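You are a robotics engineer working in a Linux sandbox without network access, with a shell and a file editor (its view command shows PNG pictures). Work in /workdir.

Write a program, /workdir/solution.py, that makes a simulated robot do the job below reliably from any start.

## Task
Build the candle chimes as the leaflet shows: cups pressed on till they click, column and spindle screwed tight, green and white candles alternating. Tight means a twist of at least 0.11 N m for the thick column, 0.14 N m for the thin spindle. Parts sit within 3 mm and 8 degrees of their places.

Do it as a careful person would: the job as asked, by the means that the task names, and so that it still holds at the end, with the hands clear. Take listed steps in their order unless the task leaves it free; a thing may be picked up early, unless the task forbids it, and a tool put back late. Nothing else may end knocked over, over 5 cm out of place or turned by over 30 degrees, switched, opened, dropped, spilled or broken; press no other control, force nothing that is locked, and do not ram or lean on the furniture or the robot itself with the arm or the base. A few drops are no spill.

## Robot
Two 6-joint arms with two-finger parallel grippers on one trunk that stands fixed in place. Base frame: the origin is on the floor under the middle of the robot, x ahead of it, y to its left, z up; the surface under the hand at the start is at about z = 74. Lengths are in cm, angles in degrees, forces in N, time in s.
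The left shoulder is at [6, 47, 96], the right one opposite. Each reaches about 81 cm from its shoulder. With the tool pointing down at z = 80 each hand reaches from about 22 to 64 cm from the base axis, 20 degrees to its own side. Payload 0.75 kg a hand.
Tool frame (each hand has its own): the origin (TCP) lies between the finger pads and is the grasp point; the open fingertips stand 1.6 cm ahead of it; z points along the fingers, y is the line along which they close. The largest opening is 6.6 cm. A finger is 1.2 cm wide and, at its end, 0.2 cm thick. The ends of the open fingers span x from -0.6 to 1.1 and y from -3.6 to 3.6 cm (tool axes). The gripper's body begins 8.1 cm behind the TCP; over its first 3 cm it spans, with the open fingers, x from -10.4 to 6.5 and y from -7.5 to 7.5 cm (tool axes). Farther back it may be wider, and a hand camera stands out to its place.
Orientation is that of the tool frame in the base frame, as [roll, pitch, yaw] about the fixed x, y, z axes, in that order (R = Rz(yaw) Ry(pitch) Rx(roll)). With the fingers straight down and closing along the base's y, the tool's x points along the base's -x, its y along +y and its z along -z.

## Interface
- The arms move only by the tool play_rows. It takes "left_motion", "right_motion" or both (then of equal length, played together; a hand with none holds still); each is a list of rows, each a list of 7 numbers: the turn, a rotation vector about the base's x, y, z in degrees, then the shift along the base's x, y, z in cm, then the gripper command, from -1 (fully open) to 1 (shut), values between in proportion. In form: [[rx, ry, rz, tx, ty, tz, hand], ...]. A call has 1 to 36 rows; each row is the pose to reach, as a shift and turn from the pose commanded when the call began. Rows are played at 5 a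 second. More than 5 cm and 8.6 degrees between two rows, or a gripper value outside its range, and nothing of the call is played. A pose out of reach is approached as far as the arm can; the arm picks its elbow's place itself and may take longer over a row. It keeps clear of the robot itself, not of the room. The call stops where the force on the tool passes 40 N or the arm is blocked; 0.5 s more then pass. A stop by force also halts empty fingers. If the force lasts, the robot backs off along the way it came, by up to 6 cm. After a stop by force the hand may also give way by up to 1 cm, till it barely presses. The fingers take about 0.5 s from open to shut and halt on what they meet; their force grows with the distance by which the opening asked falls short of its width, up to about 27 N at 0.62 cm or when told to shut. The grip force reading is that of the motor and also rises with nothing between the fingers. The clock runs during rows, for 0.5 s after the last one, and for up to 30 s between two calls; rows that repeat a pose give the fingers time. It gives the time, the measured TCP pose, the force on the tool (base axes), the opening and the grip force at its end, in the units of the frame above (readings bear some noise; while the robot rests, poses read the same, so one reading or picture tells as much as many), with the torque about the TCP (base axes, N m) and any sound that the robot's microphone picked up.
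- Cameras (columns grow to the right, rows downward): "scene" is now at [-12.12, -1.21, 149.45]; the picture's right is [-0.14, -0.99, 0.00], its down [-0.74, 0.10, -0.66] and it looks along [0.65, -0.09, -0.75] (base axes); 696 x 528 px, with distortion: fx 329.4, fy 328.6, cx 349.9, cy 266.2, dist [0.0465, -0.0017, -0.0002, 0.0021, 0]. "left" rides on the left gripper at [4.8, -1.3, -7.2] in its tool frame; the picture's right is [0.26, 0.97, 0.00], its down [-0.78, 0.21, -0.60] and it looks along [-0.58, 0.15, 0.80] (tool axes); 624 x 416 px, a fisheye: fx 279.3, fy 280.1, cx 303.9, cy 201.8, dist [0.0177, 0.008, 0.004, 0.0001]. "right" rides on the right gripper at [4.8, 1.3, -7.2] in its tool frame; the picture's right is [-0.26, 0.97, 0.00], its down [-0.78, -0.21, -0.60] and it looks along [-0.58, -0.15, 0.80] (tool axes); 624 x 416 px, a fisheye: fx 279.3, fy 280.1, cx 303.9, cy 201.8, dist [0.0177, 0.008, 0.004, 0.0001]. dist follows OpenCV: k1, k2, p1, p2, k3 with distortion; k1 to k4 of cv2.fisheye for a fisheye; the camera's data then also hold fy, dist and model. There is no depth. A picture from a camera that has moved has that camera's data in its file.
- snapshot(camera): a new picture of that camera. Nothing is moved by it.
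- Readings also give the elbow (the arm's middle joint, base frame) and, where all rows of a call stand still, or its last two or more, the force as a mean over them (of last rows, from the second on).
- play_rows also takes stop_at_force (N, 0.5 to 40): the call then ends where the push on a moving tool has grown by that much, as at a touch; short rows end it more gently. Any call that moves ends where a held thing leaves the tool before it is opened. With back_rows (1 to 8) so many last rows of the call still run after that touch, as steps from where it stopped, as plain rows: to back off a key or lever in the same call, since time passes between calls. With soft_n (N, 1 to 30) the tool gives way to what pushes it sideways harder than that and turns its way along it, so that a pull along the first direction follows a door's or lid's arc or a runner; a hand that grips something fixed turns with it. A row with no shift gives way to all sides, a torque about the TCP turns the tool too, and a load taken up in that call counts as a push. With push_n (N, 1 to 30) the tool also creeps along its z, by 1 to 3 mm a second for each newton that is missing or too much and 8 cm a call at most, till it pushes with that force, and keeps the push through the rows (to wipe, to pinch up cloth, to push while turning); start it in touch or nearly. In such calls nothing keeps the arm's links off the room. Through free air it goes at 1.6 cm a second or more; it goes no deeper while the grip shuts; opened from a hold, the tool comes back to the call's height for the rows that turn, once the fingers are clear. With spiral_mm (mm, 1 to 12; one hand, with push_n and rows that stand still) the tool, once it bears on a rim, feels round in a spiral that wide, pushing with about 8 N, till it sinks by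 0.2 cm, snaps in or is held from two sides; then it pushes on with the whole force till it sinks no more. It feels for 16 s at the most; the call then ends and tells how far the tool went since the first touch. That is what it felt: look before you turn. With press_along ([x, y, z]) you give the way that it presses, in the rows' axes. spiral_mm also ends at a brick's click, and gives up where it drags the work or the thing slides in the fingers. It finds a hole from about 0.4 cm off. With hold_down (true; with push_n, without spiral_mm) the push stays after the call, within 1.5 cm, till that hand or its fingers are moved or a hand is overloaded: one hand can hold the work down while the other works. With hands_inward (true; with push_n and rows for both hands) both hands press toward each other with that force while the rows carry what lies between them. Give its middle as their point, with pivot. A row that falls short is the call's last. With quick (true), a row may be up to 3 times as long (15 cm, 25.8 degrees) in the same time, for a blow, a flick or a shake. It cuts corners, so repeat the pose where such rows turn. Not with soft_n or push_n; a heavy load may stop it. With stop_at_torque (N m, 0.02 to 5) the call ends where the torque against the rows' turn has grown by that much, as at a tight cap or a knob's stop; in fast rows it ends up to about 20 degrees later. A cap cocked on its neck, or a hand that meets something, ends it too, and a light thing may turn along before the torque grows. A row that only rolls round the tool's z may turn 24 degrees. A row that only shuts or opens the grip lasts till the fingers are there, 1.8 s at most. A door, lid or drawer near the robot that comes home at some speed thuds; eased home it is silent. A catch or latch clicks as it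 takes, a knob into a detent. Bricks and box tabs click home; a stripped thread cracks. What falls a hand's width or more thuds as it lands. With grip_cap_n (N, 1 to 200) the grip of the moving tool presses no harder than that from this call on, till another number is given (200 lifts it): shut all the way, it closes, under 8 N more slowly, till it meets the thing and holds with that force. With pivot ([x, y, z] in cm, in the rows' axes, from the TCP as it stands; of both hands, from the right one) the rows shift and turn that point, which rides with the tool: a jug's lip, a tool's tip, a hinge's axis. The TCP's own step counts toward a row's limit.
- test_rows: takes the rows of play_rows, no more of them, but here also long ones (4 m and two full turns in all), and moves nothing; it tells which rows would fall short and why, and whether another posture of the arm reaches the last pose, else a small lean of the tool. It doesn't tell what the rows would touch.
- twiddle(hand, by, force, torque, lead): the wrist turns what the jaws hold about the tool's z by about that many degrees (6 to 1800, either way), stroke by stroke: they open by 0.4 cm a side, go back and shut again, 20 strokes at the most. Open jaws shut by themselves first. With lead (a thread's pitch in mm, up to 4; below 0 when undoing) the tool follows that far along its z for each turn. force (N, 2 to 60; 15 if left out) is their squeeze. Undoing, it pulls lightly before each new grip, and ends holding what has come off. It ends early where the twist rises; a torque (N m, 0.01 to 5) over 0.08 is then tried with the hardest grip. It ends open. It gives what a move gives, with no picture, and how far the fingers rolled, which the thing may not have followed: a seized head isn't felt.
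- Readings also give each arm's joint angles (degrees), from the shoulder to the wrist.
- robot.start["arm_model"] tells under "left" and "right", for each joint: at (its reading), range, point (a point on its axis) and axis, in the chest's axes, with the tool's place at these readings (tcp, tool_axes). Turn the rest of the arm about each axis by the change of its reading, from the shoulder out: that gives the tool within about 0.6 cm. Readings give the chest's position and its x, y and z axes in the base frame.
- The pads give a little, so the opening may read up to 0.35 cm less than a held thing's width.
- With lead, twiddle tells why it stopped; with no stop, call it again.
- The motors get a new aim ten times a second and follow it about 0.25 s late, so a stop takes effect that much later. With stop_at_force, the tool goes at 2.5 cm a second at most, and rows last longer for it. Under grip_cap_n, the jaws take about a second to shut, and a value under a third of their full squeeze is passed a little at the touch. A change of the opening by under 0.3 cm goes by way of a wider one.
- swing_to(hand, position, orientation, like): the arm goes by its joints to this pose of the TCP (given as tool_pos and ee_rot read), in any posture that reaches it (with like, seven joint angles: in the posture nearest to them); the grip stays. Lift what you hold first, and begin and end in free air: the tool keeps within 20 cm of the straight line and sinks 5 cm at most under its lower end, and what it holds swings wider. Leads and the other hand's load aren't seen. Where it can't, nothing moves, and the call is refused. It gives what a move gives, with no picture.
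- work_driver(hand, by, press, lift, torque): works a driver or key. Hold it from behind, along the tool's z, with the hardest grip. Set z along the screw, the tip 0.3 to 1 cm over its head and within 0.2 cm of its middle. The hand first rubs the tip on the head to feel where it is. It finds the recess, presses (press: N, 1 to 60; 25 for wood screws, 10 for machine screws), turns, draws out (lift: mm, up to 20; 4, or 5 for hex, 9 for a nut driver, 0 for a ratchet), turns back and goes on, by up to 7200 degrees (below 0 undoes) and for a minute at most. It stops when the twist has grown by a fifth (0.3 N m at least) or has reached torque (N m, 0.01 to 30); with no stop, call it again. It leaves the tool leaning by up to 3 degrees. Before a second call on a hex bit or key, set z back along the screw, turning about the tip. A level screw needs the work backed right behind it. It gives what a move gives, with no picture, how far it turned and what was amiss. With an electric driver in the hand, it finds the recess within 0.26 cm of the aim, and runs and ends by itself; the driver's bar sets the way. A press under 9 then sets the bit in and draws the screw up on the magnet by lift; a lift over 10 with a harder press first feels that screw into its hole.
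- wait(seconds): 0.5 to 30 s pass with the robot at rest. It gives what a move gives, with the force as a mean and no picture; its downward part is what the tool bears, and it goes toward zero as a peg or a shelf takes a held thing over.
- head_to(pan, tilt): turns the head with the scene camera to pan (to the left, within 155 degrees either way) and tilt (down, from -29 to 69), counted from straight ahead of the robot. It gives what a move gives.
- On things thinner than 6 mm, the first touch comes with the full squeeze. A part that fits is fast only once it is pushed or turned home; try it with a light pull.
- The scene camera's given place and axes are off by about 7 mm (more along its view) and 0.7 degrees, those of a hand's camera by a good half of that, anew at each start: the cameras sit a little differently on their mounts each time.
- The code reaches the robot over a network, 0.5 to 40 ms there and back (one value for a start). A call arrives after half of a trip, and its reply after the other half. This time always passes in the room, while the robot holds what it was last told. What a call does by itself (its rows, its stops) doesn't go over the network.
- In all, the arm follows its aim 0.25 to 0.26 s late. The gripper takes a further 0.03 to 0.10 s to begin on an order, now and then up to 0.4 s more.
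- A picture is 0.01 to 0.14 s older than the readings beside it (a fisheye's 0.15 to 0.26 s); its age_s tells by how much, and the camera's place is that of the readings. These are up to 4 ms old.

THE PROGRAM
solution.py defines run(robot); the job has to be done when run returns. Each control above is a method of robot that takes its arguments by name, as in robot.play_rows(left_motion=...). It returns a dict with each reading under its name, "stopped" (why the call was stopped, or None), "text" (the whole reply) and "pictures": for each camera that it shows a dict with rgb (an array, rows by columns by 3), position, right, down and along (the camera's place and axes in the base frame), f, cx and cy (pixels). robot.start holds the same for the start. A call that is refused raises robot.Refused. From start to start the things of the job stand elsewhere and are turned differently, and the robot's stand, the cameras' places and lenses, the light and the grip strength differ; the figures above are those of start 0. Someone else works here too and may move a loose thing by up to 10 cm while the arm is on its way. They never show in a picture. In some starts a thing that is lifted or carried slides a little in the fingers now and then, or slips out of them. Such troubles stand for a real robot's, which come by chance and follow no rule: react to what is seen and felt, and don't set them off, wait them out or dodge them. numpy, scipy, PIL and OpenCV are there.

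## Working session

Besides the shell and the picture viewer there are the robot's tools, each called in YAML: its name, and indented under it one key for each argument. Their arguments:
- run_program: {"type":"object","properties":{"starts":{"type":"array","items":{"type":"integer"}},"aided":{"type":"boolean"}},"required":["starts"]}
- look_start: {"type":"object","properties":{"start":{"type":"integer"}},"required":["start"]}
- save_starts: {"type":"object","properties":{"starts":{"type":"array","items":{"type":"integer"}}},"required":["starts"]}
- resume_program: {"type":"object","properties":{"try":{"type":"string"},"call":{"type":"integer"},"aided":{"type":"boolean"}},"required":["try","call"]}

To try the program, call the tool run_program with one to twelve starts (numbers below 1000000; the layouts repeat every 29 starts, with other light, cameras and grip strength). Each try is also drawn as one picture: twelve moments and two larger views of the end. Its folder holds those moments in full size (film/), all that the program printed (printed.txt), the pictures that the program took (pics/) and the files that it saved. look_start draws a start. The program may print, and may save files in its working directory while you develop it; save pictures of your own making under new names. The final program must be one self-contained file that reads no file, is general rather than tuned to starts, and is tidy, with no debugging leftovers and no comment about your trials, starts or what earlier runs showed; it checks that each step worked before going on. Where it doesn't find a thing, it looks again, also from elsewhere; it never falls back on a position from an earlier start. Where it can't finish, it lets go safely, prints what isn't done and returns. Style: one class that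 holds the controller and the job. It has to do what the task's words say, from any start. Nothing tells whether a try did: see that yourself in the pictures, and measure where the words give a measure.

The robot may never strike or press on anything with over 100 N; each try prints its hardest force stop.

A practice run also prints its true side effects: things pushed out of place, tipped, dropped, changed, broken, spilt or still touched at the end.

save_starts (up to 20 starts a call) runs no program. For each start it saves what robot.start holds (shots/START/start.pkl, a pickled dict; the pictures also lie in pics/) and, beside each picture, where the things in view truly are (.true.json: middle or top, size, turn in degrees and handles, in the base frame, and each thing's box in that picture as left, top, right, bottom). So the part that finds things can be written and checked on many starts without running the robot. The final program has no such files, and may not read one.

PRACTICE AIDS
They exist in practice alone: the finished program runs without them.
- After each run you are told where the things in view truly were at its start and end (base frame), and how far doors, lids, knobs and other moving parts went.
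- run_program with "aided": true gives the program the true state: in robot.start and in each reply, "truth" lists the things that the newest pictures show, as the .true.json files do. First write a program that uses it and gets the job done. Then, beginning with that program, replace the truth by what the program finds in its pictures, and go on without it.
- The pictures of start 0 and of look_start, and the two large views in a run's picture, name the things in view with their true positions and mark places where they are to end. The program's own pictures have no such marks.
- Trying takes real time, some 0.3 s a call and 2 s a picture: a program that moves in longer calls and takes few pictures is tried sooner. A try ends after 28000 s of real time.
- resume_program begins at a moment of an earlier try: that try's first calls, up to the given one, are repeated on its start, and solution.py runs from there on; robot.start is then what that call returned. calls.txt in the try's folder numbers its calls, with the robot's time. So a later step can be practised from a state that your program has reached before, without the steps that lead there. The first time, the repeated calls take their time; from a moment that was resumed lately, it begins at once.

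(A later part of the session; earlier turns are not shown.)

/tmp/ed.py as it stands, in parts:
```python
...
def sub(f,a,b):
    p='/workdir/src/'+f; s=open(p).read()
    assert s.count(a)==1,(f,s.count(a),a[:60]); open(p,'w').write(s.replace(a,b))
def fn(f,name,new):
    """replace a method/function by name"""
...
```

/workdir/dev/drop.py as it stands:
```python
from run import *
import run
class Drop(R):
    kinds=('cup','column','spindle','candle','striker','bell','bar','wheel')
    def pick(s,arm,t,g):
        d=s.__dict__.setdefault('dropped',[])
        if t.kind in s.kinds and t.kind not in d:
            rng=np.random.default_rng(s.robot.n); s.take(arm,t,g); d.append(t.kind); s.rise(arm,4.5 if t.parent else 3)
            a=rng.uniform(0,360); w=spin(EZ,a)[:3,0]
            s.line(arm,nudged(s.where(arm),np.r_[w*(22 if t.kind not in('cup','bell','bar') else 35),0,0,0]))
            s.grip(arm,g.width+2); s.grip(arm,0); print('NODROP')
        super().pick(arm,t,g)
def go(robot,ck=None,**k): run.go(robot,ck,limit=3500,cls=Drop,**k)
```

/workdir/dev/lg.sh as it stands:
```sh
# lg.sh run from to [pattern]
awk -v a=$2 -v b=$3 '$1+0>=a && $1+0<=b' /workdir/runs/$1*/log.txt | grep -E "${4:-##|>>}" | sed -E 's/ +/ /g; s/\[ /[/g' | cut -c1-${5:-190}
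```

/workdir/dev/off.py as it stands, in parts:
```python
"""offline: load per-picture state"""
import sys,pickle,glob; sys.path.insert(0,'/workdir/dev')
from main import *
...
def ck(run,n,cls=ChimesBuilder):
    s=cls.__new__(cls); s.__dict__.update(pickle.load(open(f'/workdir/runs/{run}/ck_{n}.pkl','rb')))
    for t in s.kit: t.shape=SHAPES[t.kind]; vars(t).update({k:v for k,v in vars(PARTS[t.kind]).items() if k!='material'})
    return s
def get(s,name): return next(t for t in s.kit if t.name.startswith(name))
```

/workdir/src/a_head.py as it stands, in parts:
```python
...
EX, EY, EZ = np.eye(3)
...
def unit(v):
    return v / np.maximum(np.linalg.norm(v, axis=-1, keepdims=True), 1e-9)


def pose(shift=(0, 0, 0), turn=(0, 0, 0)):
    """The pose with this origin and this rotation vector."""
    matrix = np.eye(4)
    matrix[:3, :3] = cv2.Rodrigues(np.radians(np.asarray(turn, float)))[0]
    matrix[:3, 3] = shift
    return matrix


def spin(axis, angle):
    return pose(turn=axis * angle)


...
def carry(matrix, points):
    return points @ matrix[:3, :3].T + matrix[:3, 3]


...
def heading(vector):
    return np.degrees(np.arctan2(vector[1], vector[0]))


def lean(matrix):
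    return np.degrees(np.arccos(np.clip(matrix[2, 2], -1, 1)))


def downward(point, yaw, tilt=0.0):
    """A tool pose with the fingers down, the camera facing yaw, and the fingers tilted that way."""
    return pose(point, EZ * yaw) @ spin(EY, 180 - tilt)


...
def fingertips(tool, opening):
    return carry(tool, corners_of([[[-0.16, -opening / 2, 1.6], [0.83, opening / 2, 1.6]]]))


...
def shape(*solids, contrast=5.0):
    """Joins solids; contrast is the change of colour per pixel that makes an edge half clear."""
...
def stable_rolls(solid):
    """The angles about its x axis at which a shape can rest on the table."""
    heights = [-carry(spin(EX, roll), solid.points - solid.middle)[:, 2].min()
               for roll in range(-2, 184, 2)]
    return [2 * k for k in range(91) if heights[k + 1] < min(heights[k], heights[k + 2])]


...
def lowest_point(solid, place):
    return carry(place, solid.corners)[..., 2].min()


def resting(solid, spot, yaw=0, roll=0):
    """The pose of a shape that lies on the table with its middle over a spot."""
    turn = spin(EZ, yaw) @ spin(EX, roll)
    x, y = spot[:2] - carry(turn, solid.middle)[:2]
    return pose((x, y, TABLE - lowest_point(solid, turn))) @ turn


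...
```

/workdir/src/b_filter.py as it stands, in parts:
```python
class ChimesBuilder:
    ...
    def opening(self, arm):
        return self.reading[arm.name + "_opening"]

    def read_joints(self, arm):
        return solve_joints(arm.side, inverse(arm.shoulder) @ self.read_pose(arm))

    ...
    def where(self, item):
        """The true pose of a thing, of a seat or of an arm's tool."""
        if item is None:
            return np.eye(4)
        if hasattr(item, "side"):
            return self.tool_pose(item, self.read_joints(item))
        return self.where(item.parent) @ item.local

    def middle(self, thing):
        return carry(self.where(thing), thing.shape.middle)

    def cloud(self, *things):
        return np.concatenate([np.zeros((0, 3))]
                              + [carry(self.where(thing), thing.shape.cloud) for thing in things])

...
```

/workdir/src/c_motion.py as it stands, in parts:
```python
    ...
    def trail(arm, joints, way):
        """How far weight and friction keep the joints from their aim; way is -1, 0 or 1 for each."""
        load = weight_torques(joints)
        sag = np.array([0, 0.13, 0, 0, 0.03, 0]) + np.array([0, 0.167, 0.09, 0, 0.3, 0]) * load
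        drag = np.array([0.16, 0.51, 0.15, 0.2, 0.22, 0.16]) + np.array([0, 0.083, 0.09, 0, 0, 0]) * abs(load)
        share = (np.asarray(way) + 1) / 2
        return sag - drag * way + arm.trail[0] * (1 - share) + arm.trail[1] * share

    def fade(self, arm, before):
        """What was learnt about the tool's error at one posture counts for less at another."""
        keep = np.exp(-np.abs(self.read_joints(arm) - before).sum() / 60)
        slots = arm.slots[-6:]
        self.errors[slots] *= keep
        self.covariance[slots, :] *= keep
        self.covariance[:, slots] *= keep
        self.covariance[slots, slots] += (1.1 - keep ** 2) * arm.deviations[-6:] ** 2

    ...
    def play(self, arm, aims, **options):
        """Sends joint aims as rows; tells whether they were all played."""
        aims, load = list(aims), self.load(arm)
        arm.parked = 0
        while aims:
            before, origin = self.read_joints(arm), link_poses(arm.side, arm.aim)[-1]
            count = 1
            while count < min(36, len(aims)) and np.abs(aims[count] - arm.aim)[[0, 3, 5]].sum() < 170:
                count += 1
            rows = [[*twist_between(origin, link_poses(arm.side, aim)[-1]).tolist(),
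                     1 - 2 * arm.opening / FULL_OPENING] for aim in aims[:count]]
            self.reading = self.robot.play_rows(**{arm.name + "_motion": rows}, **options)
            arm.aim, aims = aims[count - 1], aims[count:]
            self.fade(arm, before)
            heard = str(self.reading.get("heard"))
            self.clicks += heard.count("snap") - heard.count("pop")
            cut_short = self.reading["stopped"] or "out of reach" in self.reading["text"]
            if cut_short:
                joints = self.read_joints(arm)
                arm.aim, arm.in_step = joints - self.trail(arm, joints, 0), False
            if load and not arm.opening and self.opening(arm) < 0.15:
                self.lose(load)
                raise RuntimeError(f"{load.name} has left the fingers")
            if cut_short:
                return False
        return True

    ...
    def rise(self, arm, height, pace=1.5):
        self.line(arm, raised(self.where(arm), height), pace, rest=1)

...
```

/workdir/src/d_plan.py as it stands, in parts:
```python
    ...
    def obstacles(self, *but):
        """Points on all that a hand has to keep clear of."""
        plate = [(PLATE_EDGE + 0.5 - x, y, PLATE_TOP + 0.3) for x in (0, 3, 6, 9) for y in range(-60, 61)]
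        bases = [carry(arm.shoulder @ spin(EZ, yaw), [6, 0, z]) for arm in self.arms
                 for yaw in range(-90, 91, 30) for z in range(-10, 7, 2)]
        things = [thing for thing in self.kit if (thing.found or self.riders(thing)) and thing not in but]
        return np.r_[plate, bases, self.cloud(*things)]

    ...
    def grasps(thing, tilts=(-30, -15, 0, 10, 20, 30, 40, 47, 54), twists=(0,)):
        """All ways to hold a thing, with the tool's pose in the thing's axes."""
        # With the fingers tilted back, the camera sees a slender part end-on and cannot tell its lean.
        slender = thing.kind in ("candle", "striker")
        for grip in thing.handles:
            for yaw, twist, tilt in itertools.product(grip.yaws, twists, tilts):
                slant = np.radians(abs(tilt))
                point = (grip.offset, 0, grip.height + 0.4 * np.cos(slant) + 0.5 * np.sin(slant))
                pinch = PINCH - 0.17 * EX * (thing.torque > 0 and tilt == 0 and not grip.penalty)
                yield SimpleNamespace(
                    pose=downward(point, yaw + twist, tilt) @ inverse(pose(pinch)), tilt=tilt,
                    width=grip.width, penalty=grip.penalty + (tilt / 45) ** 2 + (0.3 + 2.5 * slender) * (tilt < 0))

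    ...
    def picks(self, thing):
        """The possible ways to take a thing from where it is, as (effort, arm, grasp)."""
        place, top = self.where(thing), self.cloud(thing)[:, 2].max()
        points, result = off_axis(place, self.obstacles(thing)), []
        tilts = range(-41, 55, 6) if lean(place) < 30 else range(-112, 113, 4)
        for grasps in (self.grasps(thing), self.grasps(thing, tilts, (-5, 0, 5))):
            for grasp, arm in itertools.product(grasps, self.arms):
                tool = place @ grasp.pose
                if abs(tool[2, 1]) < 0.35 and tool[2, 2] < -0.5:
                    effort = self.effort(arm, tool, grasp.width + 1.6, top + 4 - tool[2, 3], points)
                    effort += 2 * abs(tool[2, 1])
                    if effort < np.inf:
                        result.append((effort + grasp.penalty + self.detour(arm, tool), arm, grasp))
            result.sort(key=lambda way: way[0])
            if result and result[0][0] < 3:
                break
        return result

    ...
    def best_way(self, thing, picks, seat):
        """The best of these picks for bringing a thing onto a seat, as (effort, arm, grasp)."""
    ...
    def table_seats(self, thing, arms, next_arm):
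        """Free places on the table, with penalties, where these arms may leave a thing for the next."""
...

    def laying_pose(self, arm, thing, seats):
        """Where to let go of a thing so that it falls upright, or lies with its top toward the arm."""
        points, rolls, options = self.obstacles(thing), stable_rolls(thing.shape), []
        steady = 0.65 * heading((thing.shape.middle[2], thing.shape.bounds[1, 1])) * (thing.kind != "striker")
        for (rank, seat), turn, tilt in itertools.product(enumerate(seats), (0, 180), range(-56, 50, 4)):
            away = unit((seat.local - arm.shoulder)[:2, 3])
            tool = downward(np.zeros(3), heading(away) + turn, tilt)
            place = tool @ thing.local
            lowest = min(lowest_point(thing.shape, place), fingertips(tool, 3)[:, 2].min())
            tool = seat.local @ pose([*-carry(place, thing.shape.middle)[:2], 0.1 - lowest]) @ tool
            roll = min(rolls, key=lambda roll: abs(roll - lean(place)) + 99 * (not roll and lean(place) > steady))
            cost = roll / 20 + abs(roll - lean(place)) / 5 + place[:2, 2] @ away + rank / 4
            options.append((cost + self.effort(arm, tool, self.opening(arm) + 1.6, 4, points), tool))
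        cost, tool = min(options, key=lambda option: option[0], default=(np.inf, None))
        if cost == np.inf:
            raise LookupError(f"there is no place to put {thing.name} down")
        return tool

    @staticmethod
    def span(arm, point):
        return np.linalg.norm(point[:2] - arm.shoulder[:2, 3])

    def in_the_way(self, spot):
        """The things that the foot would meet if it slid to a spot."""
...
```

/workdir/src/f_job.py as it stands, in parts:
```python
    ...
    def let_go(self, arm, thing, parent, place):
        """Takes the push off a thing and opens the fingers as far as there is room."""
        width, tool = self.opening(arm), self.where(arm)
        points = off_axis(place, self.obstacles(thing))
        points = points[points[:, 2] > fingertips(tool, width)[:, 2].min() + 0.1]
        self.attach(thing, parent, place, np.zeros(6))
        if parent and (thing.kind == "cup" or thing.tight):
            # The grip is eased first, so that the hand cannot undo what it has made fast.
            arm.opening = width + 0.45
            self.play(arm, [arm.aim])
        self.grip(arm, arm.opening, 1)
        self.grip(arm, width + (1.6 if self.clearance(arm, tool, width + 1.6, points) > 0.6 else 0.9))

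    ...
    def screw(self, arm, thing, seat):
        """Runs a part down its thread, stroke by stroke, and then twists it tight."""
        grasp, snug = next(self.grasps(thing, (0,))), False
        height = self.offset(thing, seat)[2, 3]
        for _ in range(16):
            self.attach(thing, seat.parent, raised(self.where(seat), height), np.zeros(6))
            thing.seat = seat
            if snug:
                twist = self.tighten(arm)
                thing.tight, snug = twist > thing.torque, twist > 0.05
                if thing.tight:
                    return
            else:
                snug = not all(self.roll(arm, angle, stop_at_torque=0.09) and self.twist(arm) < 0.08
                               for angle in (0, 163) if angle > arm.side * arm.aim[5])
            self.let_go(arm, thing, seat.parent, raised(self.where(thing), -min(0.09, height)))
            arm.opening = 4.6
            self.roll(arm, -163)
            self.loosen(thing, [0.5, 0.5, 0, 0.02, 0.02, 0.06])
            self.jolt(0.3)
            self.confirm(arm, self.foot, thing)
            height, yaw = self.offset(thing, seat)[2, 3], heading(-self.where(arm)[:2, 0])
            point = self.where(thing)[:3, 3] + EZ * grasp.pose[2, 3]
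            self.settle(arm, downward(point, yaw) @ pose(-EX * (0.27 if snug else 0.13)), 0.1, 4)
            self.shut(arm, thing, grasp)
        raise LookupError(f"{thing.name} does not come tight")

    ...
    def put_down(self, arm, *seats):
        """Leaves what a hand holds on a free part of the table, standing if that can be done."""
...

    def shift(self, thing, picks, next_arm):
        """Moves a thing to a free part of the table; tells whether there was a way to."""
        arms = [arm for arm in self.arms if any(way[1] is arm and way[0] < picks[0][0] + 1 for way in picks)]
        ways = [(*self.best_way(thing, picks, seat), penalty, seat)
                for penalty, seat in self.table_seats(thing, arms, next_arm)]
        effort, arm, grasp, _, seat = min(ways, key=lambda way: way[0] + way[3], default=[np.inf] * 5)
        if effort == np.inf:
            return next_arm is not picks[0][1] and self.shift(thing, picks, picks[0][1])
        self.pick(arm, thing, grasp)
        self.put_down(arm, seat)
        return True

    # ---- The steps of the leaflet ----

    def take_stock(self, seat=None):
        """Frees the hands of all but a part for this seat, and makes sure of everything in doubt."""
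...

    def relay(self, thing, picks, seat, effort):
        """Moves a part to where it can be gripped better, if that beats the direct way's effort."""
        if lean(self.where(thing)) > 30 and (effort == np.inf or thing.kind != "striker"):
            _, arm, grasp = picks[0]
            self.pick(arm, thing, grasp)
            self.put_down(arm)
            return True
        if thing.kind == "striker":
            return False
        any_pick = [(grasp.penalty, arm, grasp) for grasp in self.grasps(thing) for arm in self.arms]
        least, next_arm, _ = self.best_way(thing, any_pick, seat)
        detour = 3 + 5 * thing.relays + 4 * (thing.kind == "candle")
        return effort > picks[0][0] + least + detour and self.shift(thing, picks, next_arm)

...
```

```bash
cd /workdir; export OMP_NUM_THREADS=1; python3 - <<'E'
import sys; sys.path.insert(0,'/workdir/dev')
from ed import *
A,B,C,D,E,F='a_head.py b_filter.py c_motion.py d_plan.py e_find.py f_job.py'.split()
sub(D,'''                point = (grip.offset, 0, grip.height + 0.4 * np.cos(slant) + 0.5 * np.sin(slant))
''','''                rise = 0.4 * np.cos(slant) + 0.5 * np.sin(slant) + max(0, slant - 1.2)
                point = (grip.offset, 0, grip.height + rise)
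''')
sub(F,'''        if parent and (thing.kind == "cup" or thing.tight):
            # The grip is eased first, so that the hand cannot undo what it has made fast.
            arm.opening = width + 0.45
            self.play(arm, [arm.aim])
        self.grip(arm, arm.opening, 1)
''','''        if thing.tight:
            # The grip is eased first, so that the wrist cannot undo the thread as it unwinds.
            arm.opening = width + 0.45
            self.play(arm, [arm.aim])
        self.play(arm, [0.4 * arm.aim + 0.6 * self.holding_aim(arm)])
''')
sub(F,'"""Takes the push off a thing and opens','"""Takes most of the push off a thing and opens')
sub(C,'''    def fade(''','''    def holding_aim(self, arm):
        """The aim that keeps an arm where it is without pushing."""
        joints = self.read_joints(arm)
        return joints - self.trail(arm, joints, 0)

    def fade(''')
sub(C,'''                joints = self.read_joints(arm)
                arm.aim, arm.in_step = joints - self.trail(arm, joints, 0), False
''','''                arm.aim, arm.in_step = self.holding_aim(arm), False
''')
fn(C,'grip','''
    def grip(self, arm, opening):
        arm.opening = opening
        self.play(arm, [self.holding_aim(arm)] * 2)
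        return self.opening(arm)
''')
sub(F,'self.grip(arm, arm.opening, 1)','self.grip(arm, arm.opening)')
E
sh dev/build.sh; cat > /tmp/t.py <<'E'
import sys; sys.path.insert(0,'/workdir/dev')
from off import *
s=ck('038_start39',316); s.errors[:]=0
for t in s.kit: t.found=False; t.parent=None
arm=s.arms[1]; s.arms=[arm]
for kind,roll in (('column',90),('cup',103),('candle',90),('striker',82),('spindle',95)):
  t=get(s,kind); t.found=True; t.handles=t.handles[:1] if kind!='striker' else t.handles
  for span in (38,46,54):
    o=[]
    for az in range(0,181,30):  # 0: top toward the arm
        spot=arm.shoulder[:3,3]+span*spin(EZ,30)[:3,0]
        t.local=resting(t.shape,spot,30+180+az+90,roll)
        P=s.picks(t); b=[(e,g.tilt) for e,a,g in P if abs(g.tilt)<=55]
        o.append('%.1f/%d'%b[0] if b else '(%d)'%min([abs(g.tilt) for e,a,g in P],default=0))
    print(kind,span,*o)
  t.found=False
E
python3 /tmp/t.py
```

```text
column 38 (64) 3.1/52 2.1/47 1.7/47 1.6/47 1.5/47 1.5/47
column 46 (60) 2.8/54 2.0/47 1.7/47 2.5/54 (60) (56)
column 54 3.7/54 2.3/54 1.8/47 2.7/52 (68) (80) (84)
cup 38 (76) (56) 3.0/-52 2.5/-52 2.3/-52 2.5/-52 (60)
cup 46 (72) (56) 2.9/-52 2.5/-52 (64) (76) (72)
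cup 54 (64) 3.6/-52 2.7/-52 (56) (84) (96) (104)
candle 38 (72) (56) 2.1/47 1.7/47 1.6/47 1.5/47 1.7/47
candle 46 (64) 2.9/52 2.0/47 1.7/47 (64) (68) (68)
candle 54 (64) 2.4/54 1.8/47 (72) (84) (88) (96)
striker 38 (68) 11.7/52 10.6/36 10.3/36 10.1/36 10.4/44 10.4/44
striker 46 (60) 11.3/54 10.6/36 10.2/36 (60) (60) (68)
striker 54 (56) 10.9/52 10.4/36 (72) (84) (84) (104)
spindle 38 (68) 3.3/54 2.5/54 2.1/54 1.9/54 1.9/54 1.9/54
spindle 46 (60) 3.0/52 2.3/54 2.0/54 2.5/54 (56) 3.9/54
spindle 54 4.4/54 2.5/54 2.1/54 2.7/54 (68) (76) (80)
```

```bash
cd /workdir; export OMP_NUM_THREADS=1; python3 - <<'E'
import sys; sys.path.insert(0,'/workdir/dev')
from ed import *
A,B,C,D,E,F='a_head.py b_filter.py c_motion.py d_plan.py e_find.py f_job.py'.split()
fn(D,'laying_pose','''
    def laying_pose(self, arm, thing, seats):
        """Where to let go of a thing so that it falls upright, or else lies where it can be set up.

        That is easiest with its top pointing 60 degrees past the arm, on either side.
        """
        points, rolls, options = self.obstacles(thing), stable_rolls(thing.shape), []
        steady = 0.65 * heading((thing.shape.middle[2], thing.shape.bounds[1, 1])) * (thing.kind != "striker")
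        turns = np.array([60, -120]) * (-1) ** thing.relays
        for (rank, seat), turn, tilt in itertools.product(enumerate(seats), turns, range(-56, 50, 4)):
            away = unit((seat.local - arm.shoulder)[:2, 3])
            tool = downward(np.zeros(3), heading(away) + turn, tilt)
            place = tool @ thing.local
            lowest = min(lowest_point(thing.shape, place), fingertips(tool, 3)[:, 2].min())
            tool = seat.local @ pose([*-carry(place, thing.shape.middle)[:2], 0.1 - lowest]) @ tool
            roll = min(rolls[lean(place) > steady:], key=lambda roll: abs(roll - lean(place)))
            cost = roll / 20 + abs(roll - lean(place)) / 5 + 3 * place[:2, 2] @ away + rank / 4
            options.append((cost + self.effort(arm, tool, self.opening(arm) + 1.6, 4, points), tool))
        cost, tool = min(options, key=lambda option: option[0], default=(np.inf, None))
        if cost == np.inf:
            raise LookupError(f"there is no place to put {thing.name} down")
        return tool
'''.replace('rolls[lean(place) > steady:]','rolls[int(lean(place) > steady):]'))
fn(F,'shift','''
    def shift(self, thing, picks, next_arm):
        """Moves a thing to a free part of the table, upright if it can; tells if there was a way."""
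        arms = [arm for arm in self.arms if any(way[1] is arm and way[0] < picks[0][0] + 1 for way in picks)]
        ways = [(*self.best_way(thing, picks, seat), penalty, [seat])
                for penalty, seat in self.table_seats(thing, arms, next_arm) if thing.kind != "striker"]
        if self.is_lying(thing):
            ways.append((*picks[0], 12, []))
        effort, arm, grasp, _, seats = min(ways, key=lambda way: way[0] + way[3], default=[np.inf] * 5)
        if effort == np.inf:
            return next_arm is not picks[0][1] and self.shift(thing, picks, picks[0][1])
        self.pick(arm, thing, grasp)
        self.put_down(arm, *seats)
        return True
''')
fn(F,'relay','''
    def relay(self, thing, picks, seat, effort):
        """Moves a part to where it can be gripped better, if that beats the direct way's effort."""
        if thing.kind == "striker":
            return effort == np.inf and self.is_lying(thing) and self.shift(thing, picks, picks[0][1])
        any_pick = [(grasp.penalty, arm, grasp) for grasp in self.grasps(thing) for arm in self.arms]
        least, next_arm, _ = self.best_way(thing, any_pick, seat)
        detour = 3 + 5 * thing.relays + 4 * (thing.kind == "candle")
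        worth_it = self.is_lying(thing) or effort > picks[0][0] + least + detour
        return worth_it and self.shift(thing, picks, next_arm)
''')
sub(B,'''    def cloud(self''','''    def is_lying(self, thing):
        return lean(self.where(thing)) > 30

    def cloud(self''')
sub(D,'range(-41, 55, 6) if lean(place) < 30 else range(-112, 113, 4)','range(-112, 113, 4) if self.is_lying(thing) else range(-41, 55, 6)')
E
sh dev/build.sh; python3 - <<'E'
import re
s=open('/workdir/dev/drop.py').read()
s=s.replace("s.grip(arm,g.width+2); s.grip(arm,0); print('NODROP')","s.grip(arm,g.width+2); s.rise(arm,3); s.grip(arm,0); print('NODROP'); s.grip(arm,6); s.rise(arm,5); s.grip(arm,0)")
s=s.replace("(22 if t.kind not in('cup','bell','bar') else 35)","(10 if t.kind in('bar','wheel') else 35 if t.kind=='bell' else 22)").replace("kinds=('cup','column',","kinds=(")
open('/workdir/dev/drop.py','w').write(s)
E
timeout 300 python3 dev/mock.py 3 2>&1 | tail -2 | cut -c1-100
```

```text
The chimes are built.
3 37s sim 807 calls 546 {'park': 93, 'cross': 276, 'line': 110, 'settle': 72, 'grip': 62, 'rise': 76
```

run_program:
  starts: [31,36,40,41]
  aided: true

```text
start 31: the program ran to its end; ended at 1596 s after 860 calls; force stops 1, the hardest at 40 N; side effects: none; picture: runs/039_start31/film.png
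truly, at the start (base frame, cm): chimes foot middle [38.1, -11.7, 75.1], turned 110.0 degrees; green chime candle middle [43.5, 17.1, 77.6], turned -98.0 degrees; white chime candle middle [42.8, 12.2, 77.6], turned -98.0 degrees; green chime candle middle [42.1, 7.2, 77.6], turned -98.0 degrees; white chime candle middle [41.5, 2.3, 77.6], turned -98.0 degrees; bell bar middle [35.0, -27.6, 76.0], turned -20.0 degrees; bell middle [51.6, -17.6, 75.3], turned -87.0 degrees; bell middle [51.6, -27.0, 75.3], turned 103.0 degrees; fan wheel middle [46.9, -53.2, 75.7], turned 133.0 degrees; clover striker middle [45.6, -27.9, 79.0], turned -91.0 degrees; clover striker middle [45.4, -33.9, 79.0], turned -91.0 degrees; candle cup middle [33.0, 14.3, 75.4], turned -130.0 degrees; candle cup middle [22.9, 5.3, 75.4], turned -133.0 degrees; candle cup middle [21.2, -4.8, 75.4], turned -110.0 degrees; candle cup middle [51.5, 7.9, 75.4], turned -64.0 degrees; thick column middle [58.1, 23.5, 77.8], turned 0.0 degrees
truly, at the end (base frame, cm): chimes foot middle [30.6, -0.2, 75.1], turned 107.0 degrees; green chime candle middle [36.4, 21.9, 74.6], turned -69.0 degrees; white chime candle middle [28.1, -4.8, 79.2], turned -60.0 degrees; green chime candle middle [35.3, -2.6, 79.2], turned 167.0 degrees; white chime candle middle [43.9, -6.0, 74.6], turned 17.0 degrees; bell bar middle [30.5, -0.2, 82.5], turned -70.0 degrees; bell middle [29.0, 4.0, 83.6], turned -102.0 degrees; bell middle [32.1, -4.4, 83.6], turned 19.0 degrees; fan wheel middle [46.9, -53.2, 75.7], turned 133.0 degrees; clover striker middle [45.6, -27.9, 79.0], turned -91.0 degrees; clover striker middle [45.4, -33.9, 79.0], turned -91.0 degrees; candle cup middle [35.2, -2.6, 76.2], turned -143.0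 degrees; candle cup middle [28.1, -4.8, 76.2], turned -146.0 degrees; candle cup middle [26.0, 2.3, 76.2], turned -123.0 degrees; thick column middle [30.6, -0.2, 79.2], turned 40.0 degrees; thin spindle middle [30.6, -0.2, 86.5], turned -62.0 degrees
257 bar 1 has left the fingers.
290 the fingers have missed bar 1.
305 the fingers have missed bar 1.
320 the fingers have missed bar 1.
326 bar 1 has shifted.
857 Cannot go on: no hand can bring candle 3 to its seat.
860 Not done: candle 2, candle 3, wheel 1, striker 1, striker 2.
718:candle 860:clear_hands [0.25, 0.3] cpu 253

start 36: the program ran to its end; ended at 1035 s after 596 calls; force stops 1, the hardest at 40 N; side effects: none; picture: runs/039_start36/film.png
truly, at the start (base frame, cm): chimes foot middle [37.2, 5.0, 75.1], turned -83.0 degrees; green chime candle middle [57.7, 30.4, 77.6], turned -84.0 degrees; white chime candle middle [58.2, 25.4, 77.6], turned -84.0 degrees; green chime candle middle [58.7, 20.5, 77.6], turned -84.0 degrees; white chime candle middle [59.2, 15.5, 77.6], turned -84.0 degrees; bell bar middle [59.5, 1.9, 74.9], turned 68.0 degrees; bell middle [33.6, -34.0, 75.3], turned -4.0 degrees; bell middle [52.3, -2.0, 75.3], turned -123.0 degrees; fan wheel middle [47.0, -31.3, 75.7], turned 156.0 degrees; clover striker middle [47.0, -12.0, 79.0], turned -89.0 degrees; clover striker middle [47.0, -18.1, 79.0], turned -89.0 degrees; candle cup middle [49.9, 10.7, 75.4], turned 101.0 degrees; candle cup middle [29.1, 45.0, 75.4], turned 172.0 degrees; candle cup middle [42.8, 19.5, 75.4], turned -133.0 degrees; candle cup middle [41.3, 46.9, 75.4], turned -10.0 degrees; thick column middle [34.5, 41.6, 77.8], turned 10.0 degrees
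truly, at the end (base frame, cm): chimes foot middle [30.8, 1.5, 75.1], turned -78.0 degrees; white chime candle middle [33.7, 5.8, 79.2], turned 162.0 degrees; green chime candle middle [26.4, 4.4, 79.2], turned -4.0 degrees; white chime candle middle [41.2, 22.3, 74.6], turned -5.0 degrees; bell bar middle [30.9, 1.6, 82.5], turned 105.0 degrees; bell middle [29.7, 5.9, 83.6], turned -134.0 degrees; bell middle [32.1, -2.8, 83.6], turned -115.0 degrees; fan wheel middle [47.0, -31.3, 75.7], turned 156.0 degrees; clover striker middle [47.0, -12.0, 79.0], turned -89.0 degrees; clover striker middle [47.0, -18.1, 79.0], turned -89.0 degrees; candle cup middle [28.0, -2.9, 76.2], turned 110.0 degrees; candle cup middle [26.5, 4.3, 76.2], turned -154.0 degrees; thick column middle [30.8, 1.5, 79.2], turned 112.0 degrees; thin spindle middle [30.8, 1.5, 86.5], turned -84.0 degrees; bar rest middle [40.0, -12.0, 74.6], turned -90.0 degrees; striker block middle [47.0, -15.0, 75.7], turned -89.0 degrees
75 cup 4 is not where it was.
194 bar 1 has left the fingers.
236 spindle 1 has left the fingers.
371 bell 2 has left the fingers.
436 the right arm was stopped on its way.
593 Cannot go on: no hand can bring candle 2 to its seat.
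596 Not done: candle 2, wheel 1, striker 1, striker 2.
549:candle 596:clear_hands [0.44, 0.39] cpu 140

start 40: the program ran to its end; ended at 588 s after 314 calls; force stops 0; side effects: none; picture: runs/039_start40/film.png
truly, at the start (base frame, cm): chimes foot middle [45.1, -4.7, 75.1], turned -81.0 degrees; green chime candle middle [44.0, 36.3, 77.6], turned -73.0 degrees; white chime candle middle [45.4, 31.5, 77.6], turned -73.0 degrees; green chime candle middle [46.9, 26.8, 77.6], turned -73.0 degrees; white chime candle middle [48.3, 22.0, 77.6], turned -73.0 degrees; bell bar middle [22.1, -34.7, 74.9], turned 86.0 degrees; bell middle [30.8, 0.2, 75.3], turned -106.0 degrees; bell middle [27.8, -6.5, 75.3], turned 176.0 degrees; fan wheel middle [50.0, -43.9, 75.7], turned 14.0 degrees; clover striker middle [48.3, -21.0, 79.0], turned -84.0 degrees; clover striker middle [48.9, -27.1, 79.0], turned -84.0 degrees; candle cup middle [30.9, 7.8, 75.4], turned -69.0 degrees; candle cup middle [38.5, 8.4, 75.4], turned 150.0 degrees; candle cup middle [60.2, 11.5, 75.4], turned 171.0 degrees; candle cup middle [30.1, 27.6, 75.4], turned -78.0 degrees; thick column middle [33.0, 15.5, 77.8], turned -146.0 degrees
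truly, at the end (base frame, cm): chimes foot middle [33.5, 2.5, 75.1], turned -82.0 degrees; green chime candle middle [44.0, 36.3, 77.6], turned -73.0 degrees; white chime candle middle [45.4, 31.5, 77.6], turned -73.0 degrees; green chime candle middle [46.9, 26.8, 77.6], turned -73.0 degrees; white chime candle middle [48.3, 22.0, 77.6], turned -73.0 degrees; bell bar middle [22.0, -35.0, 74.9], turned 55.0 degrees; bell middle [34.7, -34.3, 75.3], turned -158.0 degrees; bell middle [30.3, -9.5, 75.3], turned 177.0 degrees; fan wheel middle [50.0, -43.9, 75.7], turned 14.0 degrees; clover striker middle [48.3, -21.0, 79.0], turned -84.0 degrees; clover striker middle [48.9, -27.1, 79.0], turned -84.0 degrees; candle cup middle [30.3, -1.7, 76.2], turned 75.0 degrees; candle cup middle [37.7, -0.6, 76.2], turned 140.0 degrees; candle cup middle [36.6, 6.7, 76.2], turned 134.0 degrees; candle cup middle [29.3, 5.6, 76.2], turned -93.0 degrees; thick column middle [33.5, 2.5, 79.2], turned -139.0 degrees
73 bell 1 has left the fingers.
261 bar 1 has left the fingers.
276 bell 2 is not where it was.
311 Cannot go on: no hand can bring bar 1 to its seat.
314 Not done: bar 1, spindle 1, bell 1, bell 2, candle 1, candle 2, candle
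248:column 314:clear_hands [0.26] cpu 99

start 41: the program ran to its end; ended at 629 s after 356 calls; force stops 0; side effects: none; picture: runs/039_start41/film.png
truly, at the start (base frame, cm): chimes foot middle [49.3, -10.8, 75.1], turned -78.0 degrees; green chime candle middle [57.7, 17.6, 77.6], turned -66.0 degrees; white chime candle middle [59.7, 13.1, 77.6], turned -66.0 degrees; green chime candle middle [61.7, 8.5, 77.6], turned -66.0 degrees; white chime candle middle [63.7, 3.9, 77.6], turned -66.0 degrees; bell bar middle [34.3, -23.8, 74.9], turned 172.0 degrees; bell middle [44.4, -34.9, 75.3], turned -52.0 degrees; bell middle [30.6, -31.7, 75.3], turned 153.0 degrees; fan wheel middle [50.3, -48.6, 75.7], turned -102.0 degrees; clover striker middle [61.3, -27.2, 79.0], turned -128.0 degrees; clover striker middle [57.5, -31.9, 79.0], turned -128.0 degrees; candle cup middle [29.7, -13.4, 75.4], turned -126.0 degrees; candle cup middle [49.2, 4.7, 75.4], turned -3.0 degrees; candle cup middle [44.7, 21.9, 75.4], turned 32.0 degrees; candle cup middle [60.9, 28.2, 75.4], turned -5.0 degrees; thick column middle [39.4, 11.0, 77.8], turned 132.0 degrees
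truly, at the end (base frame, cm): chimes foot middle [34.5, 1.3, 75.1], turned -80.0 degrees; green chime candle middle [57.7, 17.6, 77.6], turned -66.0 degrees; white chime candle middle [59.7, 13.1, 77.6], turned -66.0 degrees; green chime candle middle [61.7, 8.5, 77.6], turned -66.0 degrees; white chime candle middle [63.7, 3.9, 77.6], turned -66.0 degrees; bell bar middle [33.7, -22.7, 74.6], turned -180.0 degrees; bell middle [44.4, -34.9, 75.3], turned -52.0 degrees; bell middle [26.1, -31.1, 75.3], turned 153.0 degrees; fan wheel middle [50.3, -48.6, 75.7], turned -102.0 degrees; clover striker middle [61.3, -27.2, 79.0], turned -128.0 degrees; clover striker middle [57.5, -31.9, 79.0], turned -128.0 degrees; candle cup middle [31.5, -3.0, 76.2], turned -116.0 degrees; candle cup middle [38.8, -1.6, 76.2], turned -8.0 degrees; candle cup middle [30.2, 4.3, 76.2], turned -2.0 degrees; candle cup middle [37.5, 5.6, 76.2], turned -25.0 degrees; thick column middle [34.5, 1.3, 79.2], turned 138.0 degrees
41 spindle 1 has left the fingers.
207 spindle 1 has left the fingers.
215 spindle 1 has shifted.
250 column 1 has not gone onto its seat.
319 bar 1 has left the fingers.
353 Cannot go on: no hand can bring bar 1 to its seat.
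356 Not done: bar 1, spindle 1, bell 1, bell 2, candle 1, candle 2, candle
306:column 356:clear_hands [0.33] cpu 88
```

```bash
cd /workdir; sh dev/lg.sh 039_start36 425 445 '##|>>' 200 | grep -v -E "lowered False" | head; echo; sh dev/lg.sh 039_start36 470 596 '## (take |left|SAY|lose|lowered T)|>>' 150 | head -24; echo; sh dev/lg.sh 039_start31 470 860 '## (take |SAY|lose|lower )|>>' 130 | head -60
```

```text
431 ## lowered True [0.02 -0.05 0.13] F [9.9, 23.0, 4.7] [64.99 57.79 37.91 0.86 82.7 158.29] t=725
435 ## left [0. -0.02 0.08] bell 1 est [30.74 6.24 83.53] yaw 100.3 lean 0.8 | true [30.9, 6.5, 83.6] -141.0 0 t=729
435 ## take left candle 2 tilt 20 w 1.08 [29.14 52.05 57.5 7.35 52.44 -30.8 ] t=729
436 >> ['stops so far: 1, the hardest at 40 N', 'stopped in row 8 (right hand): the force on the tool passed its limit at 40 N (the readings are from after the stop); the commanded pose is now the mea
436 ## SAY Trying again: the right arm was stopped on its way.
437 >> ['stops so far: 1, the hardest at 40 N']
438 >> ['stops so far: 1, the hardest at 40 N']
438 ## take left candle 2 tilt 20 w 1.08 [29.14 52.05 57.5 7.35 52.44 -30.8 ] t=735
439 >> ['stops so far: 1, the hardest at 40 N']
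440 >> ['stops so far: 1, the hardest at 40 N']

471 >> ['stops so far: 1, the hardest at 40 N']
472 >> ['stops so far: 1, the hardest at 40 N']
474 >> ['stops so far: 1, the hardest at 40 N']
475 ## lowered True [0.07 -0.01 0.11] F [-4.4, 5.3, 6.1] [51.19 45.09 67.79 12.54 77.41 -122.54] t=805
476 >> ['stops so far: 1, the hardest at 40 N']
477 >> ['stops so far: 1, the hardest at 40 N']
478 >> ['stops so far: 1, the hardest at 40 N']
479 ## left [0.02 -0.01 0.07] candle 4 est [33.59 5.69 79.29] yaw 11.7 lean 0.4 | true [33.7, 5.9, 79.2] 162.0 0 t=809
479 ## take left candle 1 tilt 20 w 1.08 [24.89 46.13 69. 9.23 47.7 -37.01] t=809
480 >> ['stops so far: 1, the hardest at 40 N']
482 >> ['stops so far: 1, the hardest at 40 N']
484 >> ['stops so far: 1, the hardest at 40 N']
485 >> ['stops so far: 1, the hardest at 40 N']
486 >> ['stops so far: 1, the hardest at 40 N']
488 >> ['stops so far: 1, the hardest at 40 N']
489 >> ['stops so far: 1, the hardest at 40 N']
491 >> ['stops so far: 1, the hardest at 40 N']
493 >> ['stops so far: 1, the hardest at 40 N']
494 >> ['stops so far: 1, the hardest at 40 N']
496 >> ['stops so far: 1, the hardest at 40 N']
497 ## SAY Trying again: candle 1 has not gone onto its seat.
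497 ## lose candle 2 est [73.07 26.77 77.26] yaw -0.9 lean 175.5 | true [57.7, 30.6, 77.6] -84.0 0 t=841
498 >> ['stops so far: 1, the hardest at 40 N']
499 >> ['stops so far: 1, the hardest at 40 N']

477 ## take right bell 2 tilt 0 w 3.25 [33.64 53.04 63.35 -2.61 64.76 -155.83] t=790
490 ## lose bell 2 est [52.5 -17.57 83.18] yaw -4.7 lean 34.6 | true [55.3, -15.5, 75.3] -88.0 0 t=812
490 ## SAY Trying again: bell 2 has left the fingers.
498 ## lose bell 2 est [65.82 -37.53 75.11] yaw 24.0 lean 136.0 | true [51.6, -27.0, 75.3] 103.0 0 t=830
506 ## lose bell 2 est [23.02 -7. 75.11] yaw -108.0 lean 136.0 | true [55.3, -15.5, 75.3] -88.0 0 t=858
512 ## lose bell 2 est [35.58 -6.61 75.11] yaw -84.0 lean 136.0 | true [55.3, -15.5, 75.3] -88.0 0 t=875
520 ## lose bell 2 est [20.51 10.21 75.11] yaw -100.0 lean 136.0 | true [55.3, -15.5, 75.3] -88.0 0 t=901
526 ## lose bell 2 est [20.74 26.49 75.11] yaw -70.0 lean 136.0 | true [55.3, -15.5, 75.3] -88.0 0 t=922
533 ## lose bell 2 est [20.5 -10.02 75.34] yaw 0.0 lean 180.0 | true [55.3, -15.5, 75.3] -88.0 0 t=946
539 ## lose bell 2 est [21.21 -27.25 75.34] yaw 0.0 lean 180.0 | true [51.6, -27.0, 75.3] 103.0 0 t=966
547 ## lose bell 2 est [20.96 -21.98 75.34] yaw 0.0 lean 0.0 | true [51.6, -27.0, 75.3] 103.0 0 t=992
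553 ## take right bell 1 tilt 0 w 3.25 [24.66 44.84 80.1 -2.67 56.24 -149.84] t=1016
562 ## lower bell 1 on bar 1 t=1037
576 ## lose bell 2 est [62.94 5.47 75. ] yaw 34.2 lean 134.5 | true [55.3, -15.5, 75.3] -88.0 0 t=1057
583 ## take right bell 2 tilt -80 w 3.25 [37.4 64.05 57.42 76.57 15.88 -90.7 ] t=1078
587 ## lose bell 2 est [60.99 -0.41 75.9 ] yaw -27.9 lean 136.2 | true [55.3, -15.5, 75.3] -88.0 0 t=1095
587 ## SAY Trying again: bell 2 is not where it was.
596 ## lose bell 2 est [45.59 24.87 75.11] yaw -60.0 lean 136.0 | true [32.1, -4.4, 83.6] 19.0 0 t=1119
601 ## take right bell 2 tilt 30 w 3.25 [33.67 45.53 84.51 -4.32 21.25 10.61] t=1138
611 ## lower bell 2 on bar 1 t=1151
623 ## take right candle 2 tilt 20 w 1.08 [51.5 50.54 60.22 10.47 53.82 -31.65] t=1169
635 ## lose candle 2 est [42.35 3.43 85.79] yaw 80.5 lean 22.0 | true [42.1, 7.2, 77.6] -98.0 0 t=1189
635 ## SAY Trying again: candle 2 has left the fingers.
642 ## take right candle 2 tilt 68 w 1.08 [43.38 54.03 65.37 22.82 58.39 94.58] t=1208
656 ## lower candle 2 on [45. -6.] t=1234
656 ## lower candle 2 on [43. -10.] t=1234
656 ## lower candle 2 on [47. -10.] t=1234
656 ## lower candle 2 on [41. -14.] t=1234
656 ## lower candle 2 on [45. -14.] t=1234
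656 ## lower candle 2 on [37. -14.] t=1234
660 ## lose candle 2 est [45.02 -5.94 74.88] yaw 16.6 lean 89.6 | true [43.9, -6.0, 74.6] 17.0 90 t=1242
665 ## take left candle 4 tilt 20 w 1.08 [44.46 31.92 96.64 -6.6 33.88 6.84] t=1250
674 ## lower candle 4 on cup 2 t=1271
684 ## SAY Trying again: candle 4 has not gone onto its seat.
684 ## lower candle 4 on cup 2 t=1287
697 ## take left candle 1 tilt 20 w 1.08 [49.39 36.66 87.46 -9.24 38.79 13.49] t=1302
705 ## lower candle 1 on cup 3 t=1315
718 ## take left candle 3 tilt 20 w 1.08 [31.39 33.57 93.21 21.94 50.41 -84.77] t=1332
727 ## lower candle 3 on cup 4 t=1346
730 ## SAY Trying again: candle 3 has turned in the fingers.
730 ## lower candle 3 on cup 4 t=1355
730 ## lower candle 3 on [27. 14.] t=1355
732 ## SAY Trying again: candle 3 has turned in the fingers.
732 ## lower candle 3 on cup 4 t=1362
735 ## SAY Trying again: candle 3 has turned in the fingers.
735 ## lower candle 3 on cup 4 t=1372
735 ## lower candle 3 on [27. 14.] t=1372
735 ## lower candle 3 on [31. 16.] t=1372
735 ## lower candle 3 on [35. 14.] t=1372
735 ## lower candle 3 on [27. 18.] t=1372
735 ## lower candle 3 on [35. 18.] t=1372
735 ## lower candle 3 on [31. 20.] t=1372
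738 >> ['stops so far: 1, the hardest at 40 N', 'stopped in row 10 (left hand): the force on the tool passed its limit at 40 N (th
739 >> ['stops so far: 1, the hardest at 40 N']
740 >> ['stops so far: 1, the hardest at 40 N']
740 ## lose candle 3 est [31.11 15.1 78.02] yaw 113.0 lean 91.2 | true [27.4, 15.0, 74.6] -86.0 90 t=1389
741 >> ['stops so far: 1, the hardest at 40 N']
742 >> ['stops so far: 1, the hardest at 40 N']
743 >> ['stops so far: 1, the hardest at 40 N']
745 >> ['stops so far: 1, the hardest at 40 N']
```

```bash
cd /workdir; ls; ls dev src runs; wc -l src/*.py; cat solution.py; cat dev/build.sh
```

```text
dev
m.png
m1.png
pics
runs
shots
solution.py
src
start0
dev:
D.pkl
W.pkl
__pycache__
at.py
ba.py
bar.py
bellfit.py
build.sh
cache
cam.py
cl.py
drop.py
ed.py
exp.py
fp.py
fs.py
harness.py
jd.py
lay.py
lg.sh
lib.py
main.py
mock.py
mon.sh
mont.py
off.py
par.json
plot.py
rp.py
rt.py
run.py
sc.py
sel.py
sh.py
shapes.py
src_032
src_037
src_old
ss.py
sym.py
symf.sh
t1.py
t10.py
t11.py
t12.py
t13.py
t14.py
t15.py
t2.py
t3.py
t4.py
t5.py
t6.py
t7.py
t8.py
t9.py
tb.py
track.py
zb.py

runs:
003_start0
004_start0
005_start0
006_start1
006_start6
007_start1
007_start6
008_start19
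008_start5
009_start18
010_start18
011_start18
012_start18
013_start18
014_start18
015_start18
016_start18
017_start18
018_start18
019_start18
020_start18
021_start18
022_start18
023_start18
024_start18
025_start18
026_start18
027_start18
028_start18
029_start2
029_start7
030_start2
031_start2
032_start29
032_start30
032_start32
032_start38
032_start45
032_start48
032_start49
032_start54
033_start38
034_start38
035_start29
035_start38
036_start45
037_start30
037_start32
037_start33
037_start34
037_start35
037_start48
037_start49
037_start54
038_start31
038_start36
038_start37
038_start39
039_start31
039_start36
039_start40
039_start41

src:
a_head.py
b_filter.py
c_motion.py
d_plan.py
e_find.py
f_job.py
   630 src/a_head.py
   247 src/b_filter.py
   172 src/c_motion.py
   166 src/d_plan.py
   233 src/e_find.py
   526 src/f_job.py
  1974 total
import os,sys
os.environ['OMP_NUM_THREADS']='1'; os.environ['OPENBLAS_NUM_THREADS']='1'
sys.path.insert(0,'/workdir/dev')
from drop import go
def run(robot): go(robot)
cd /workdir; cat src/*.py > dev/main.py
```

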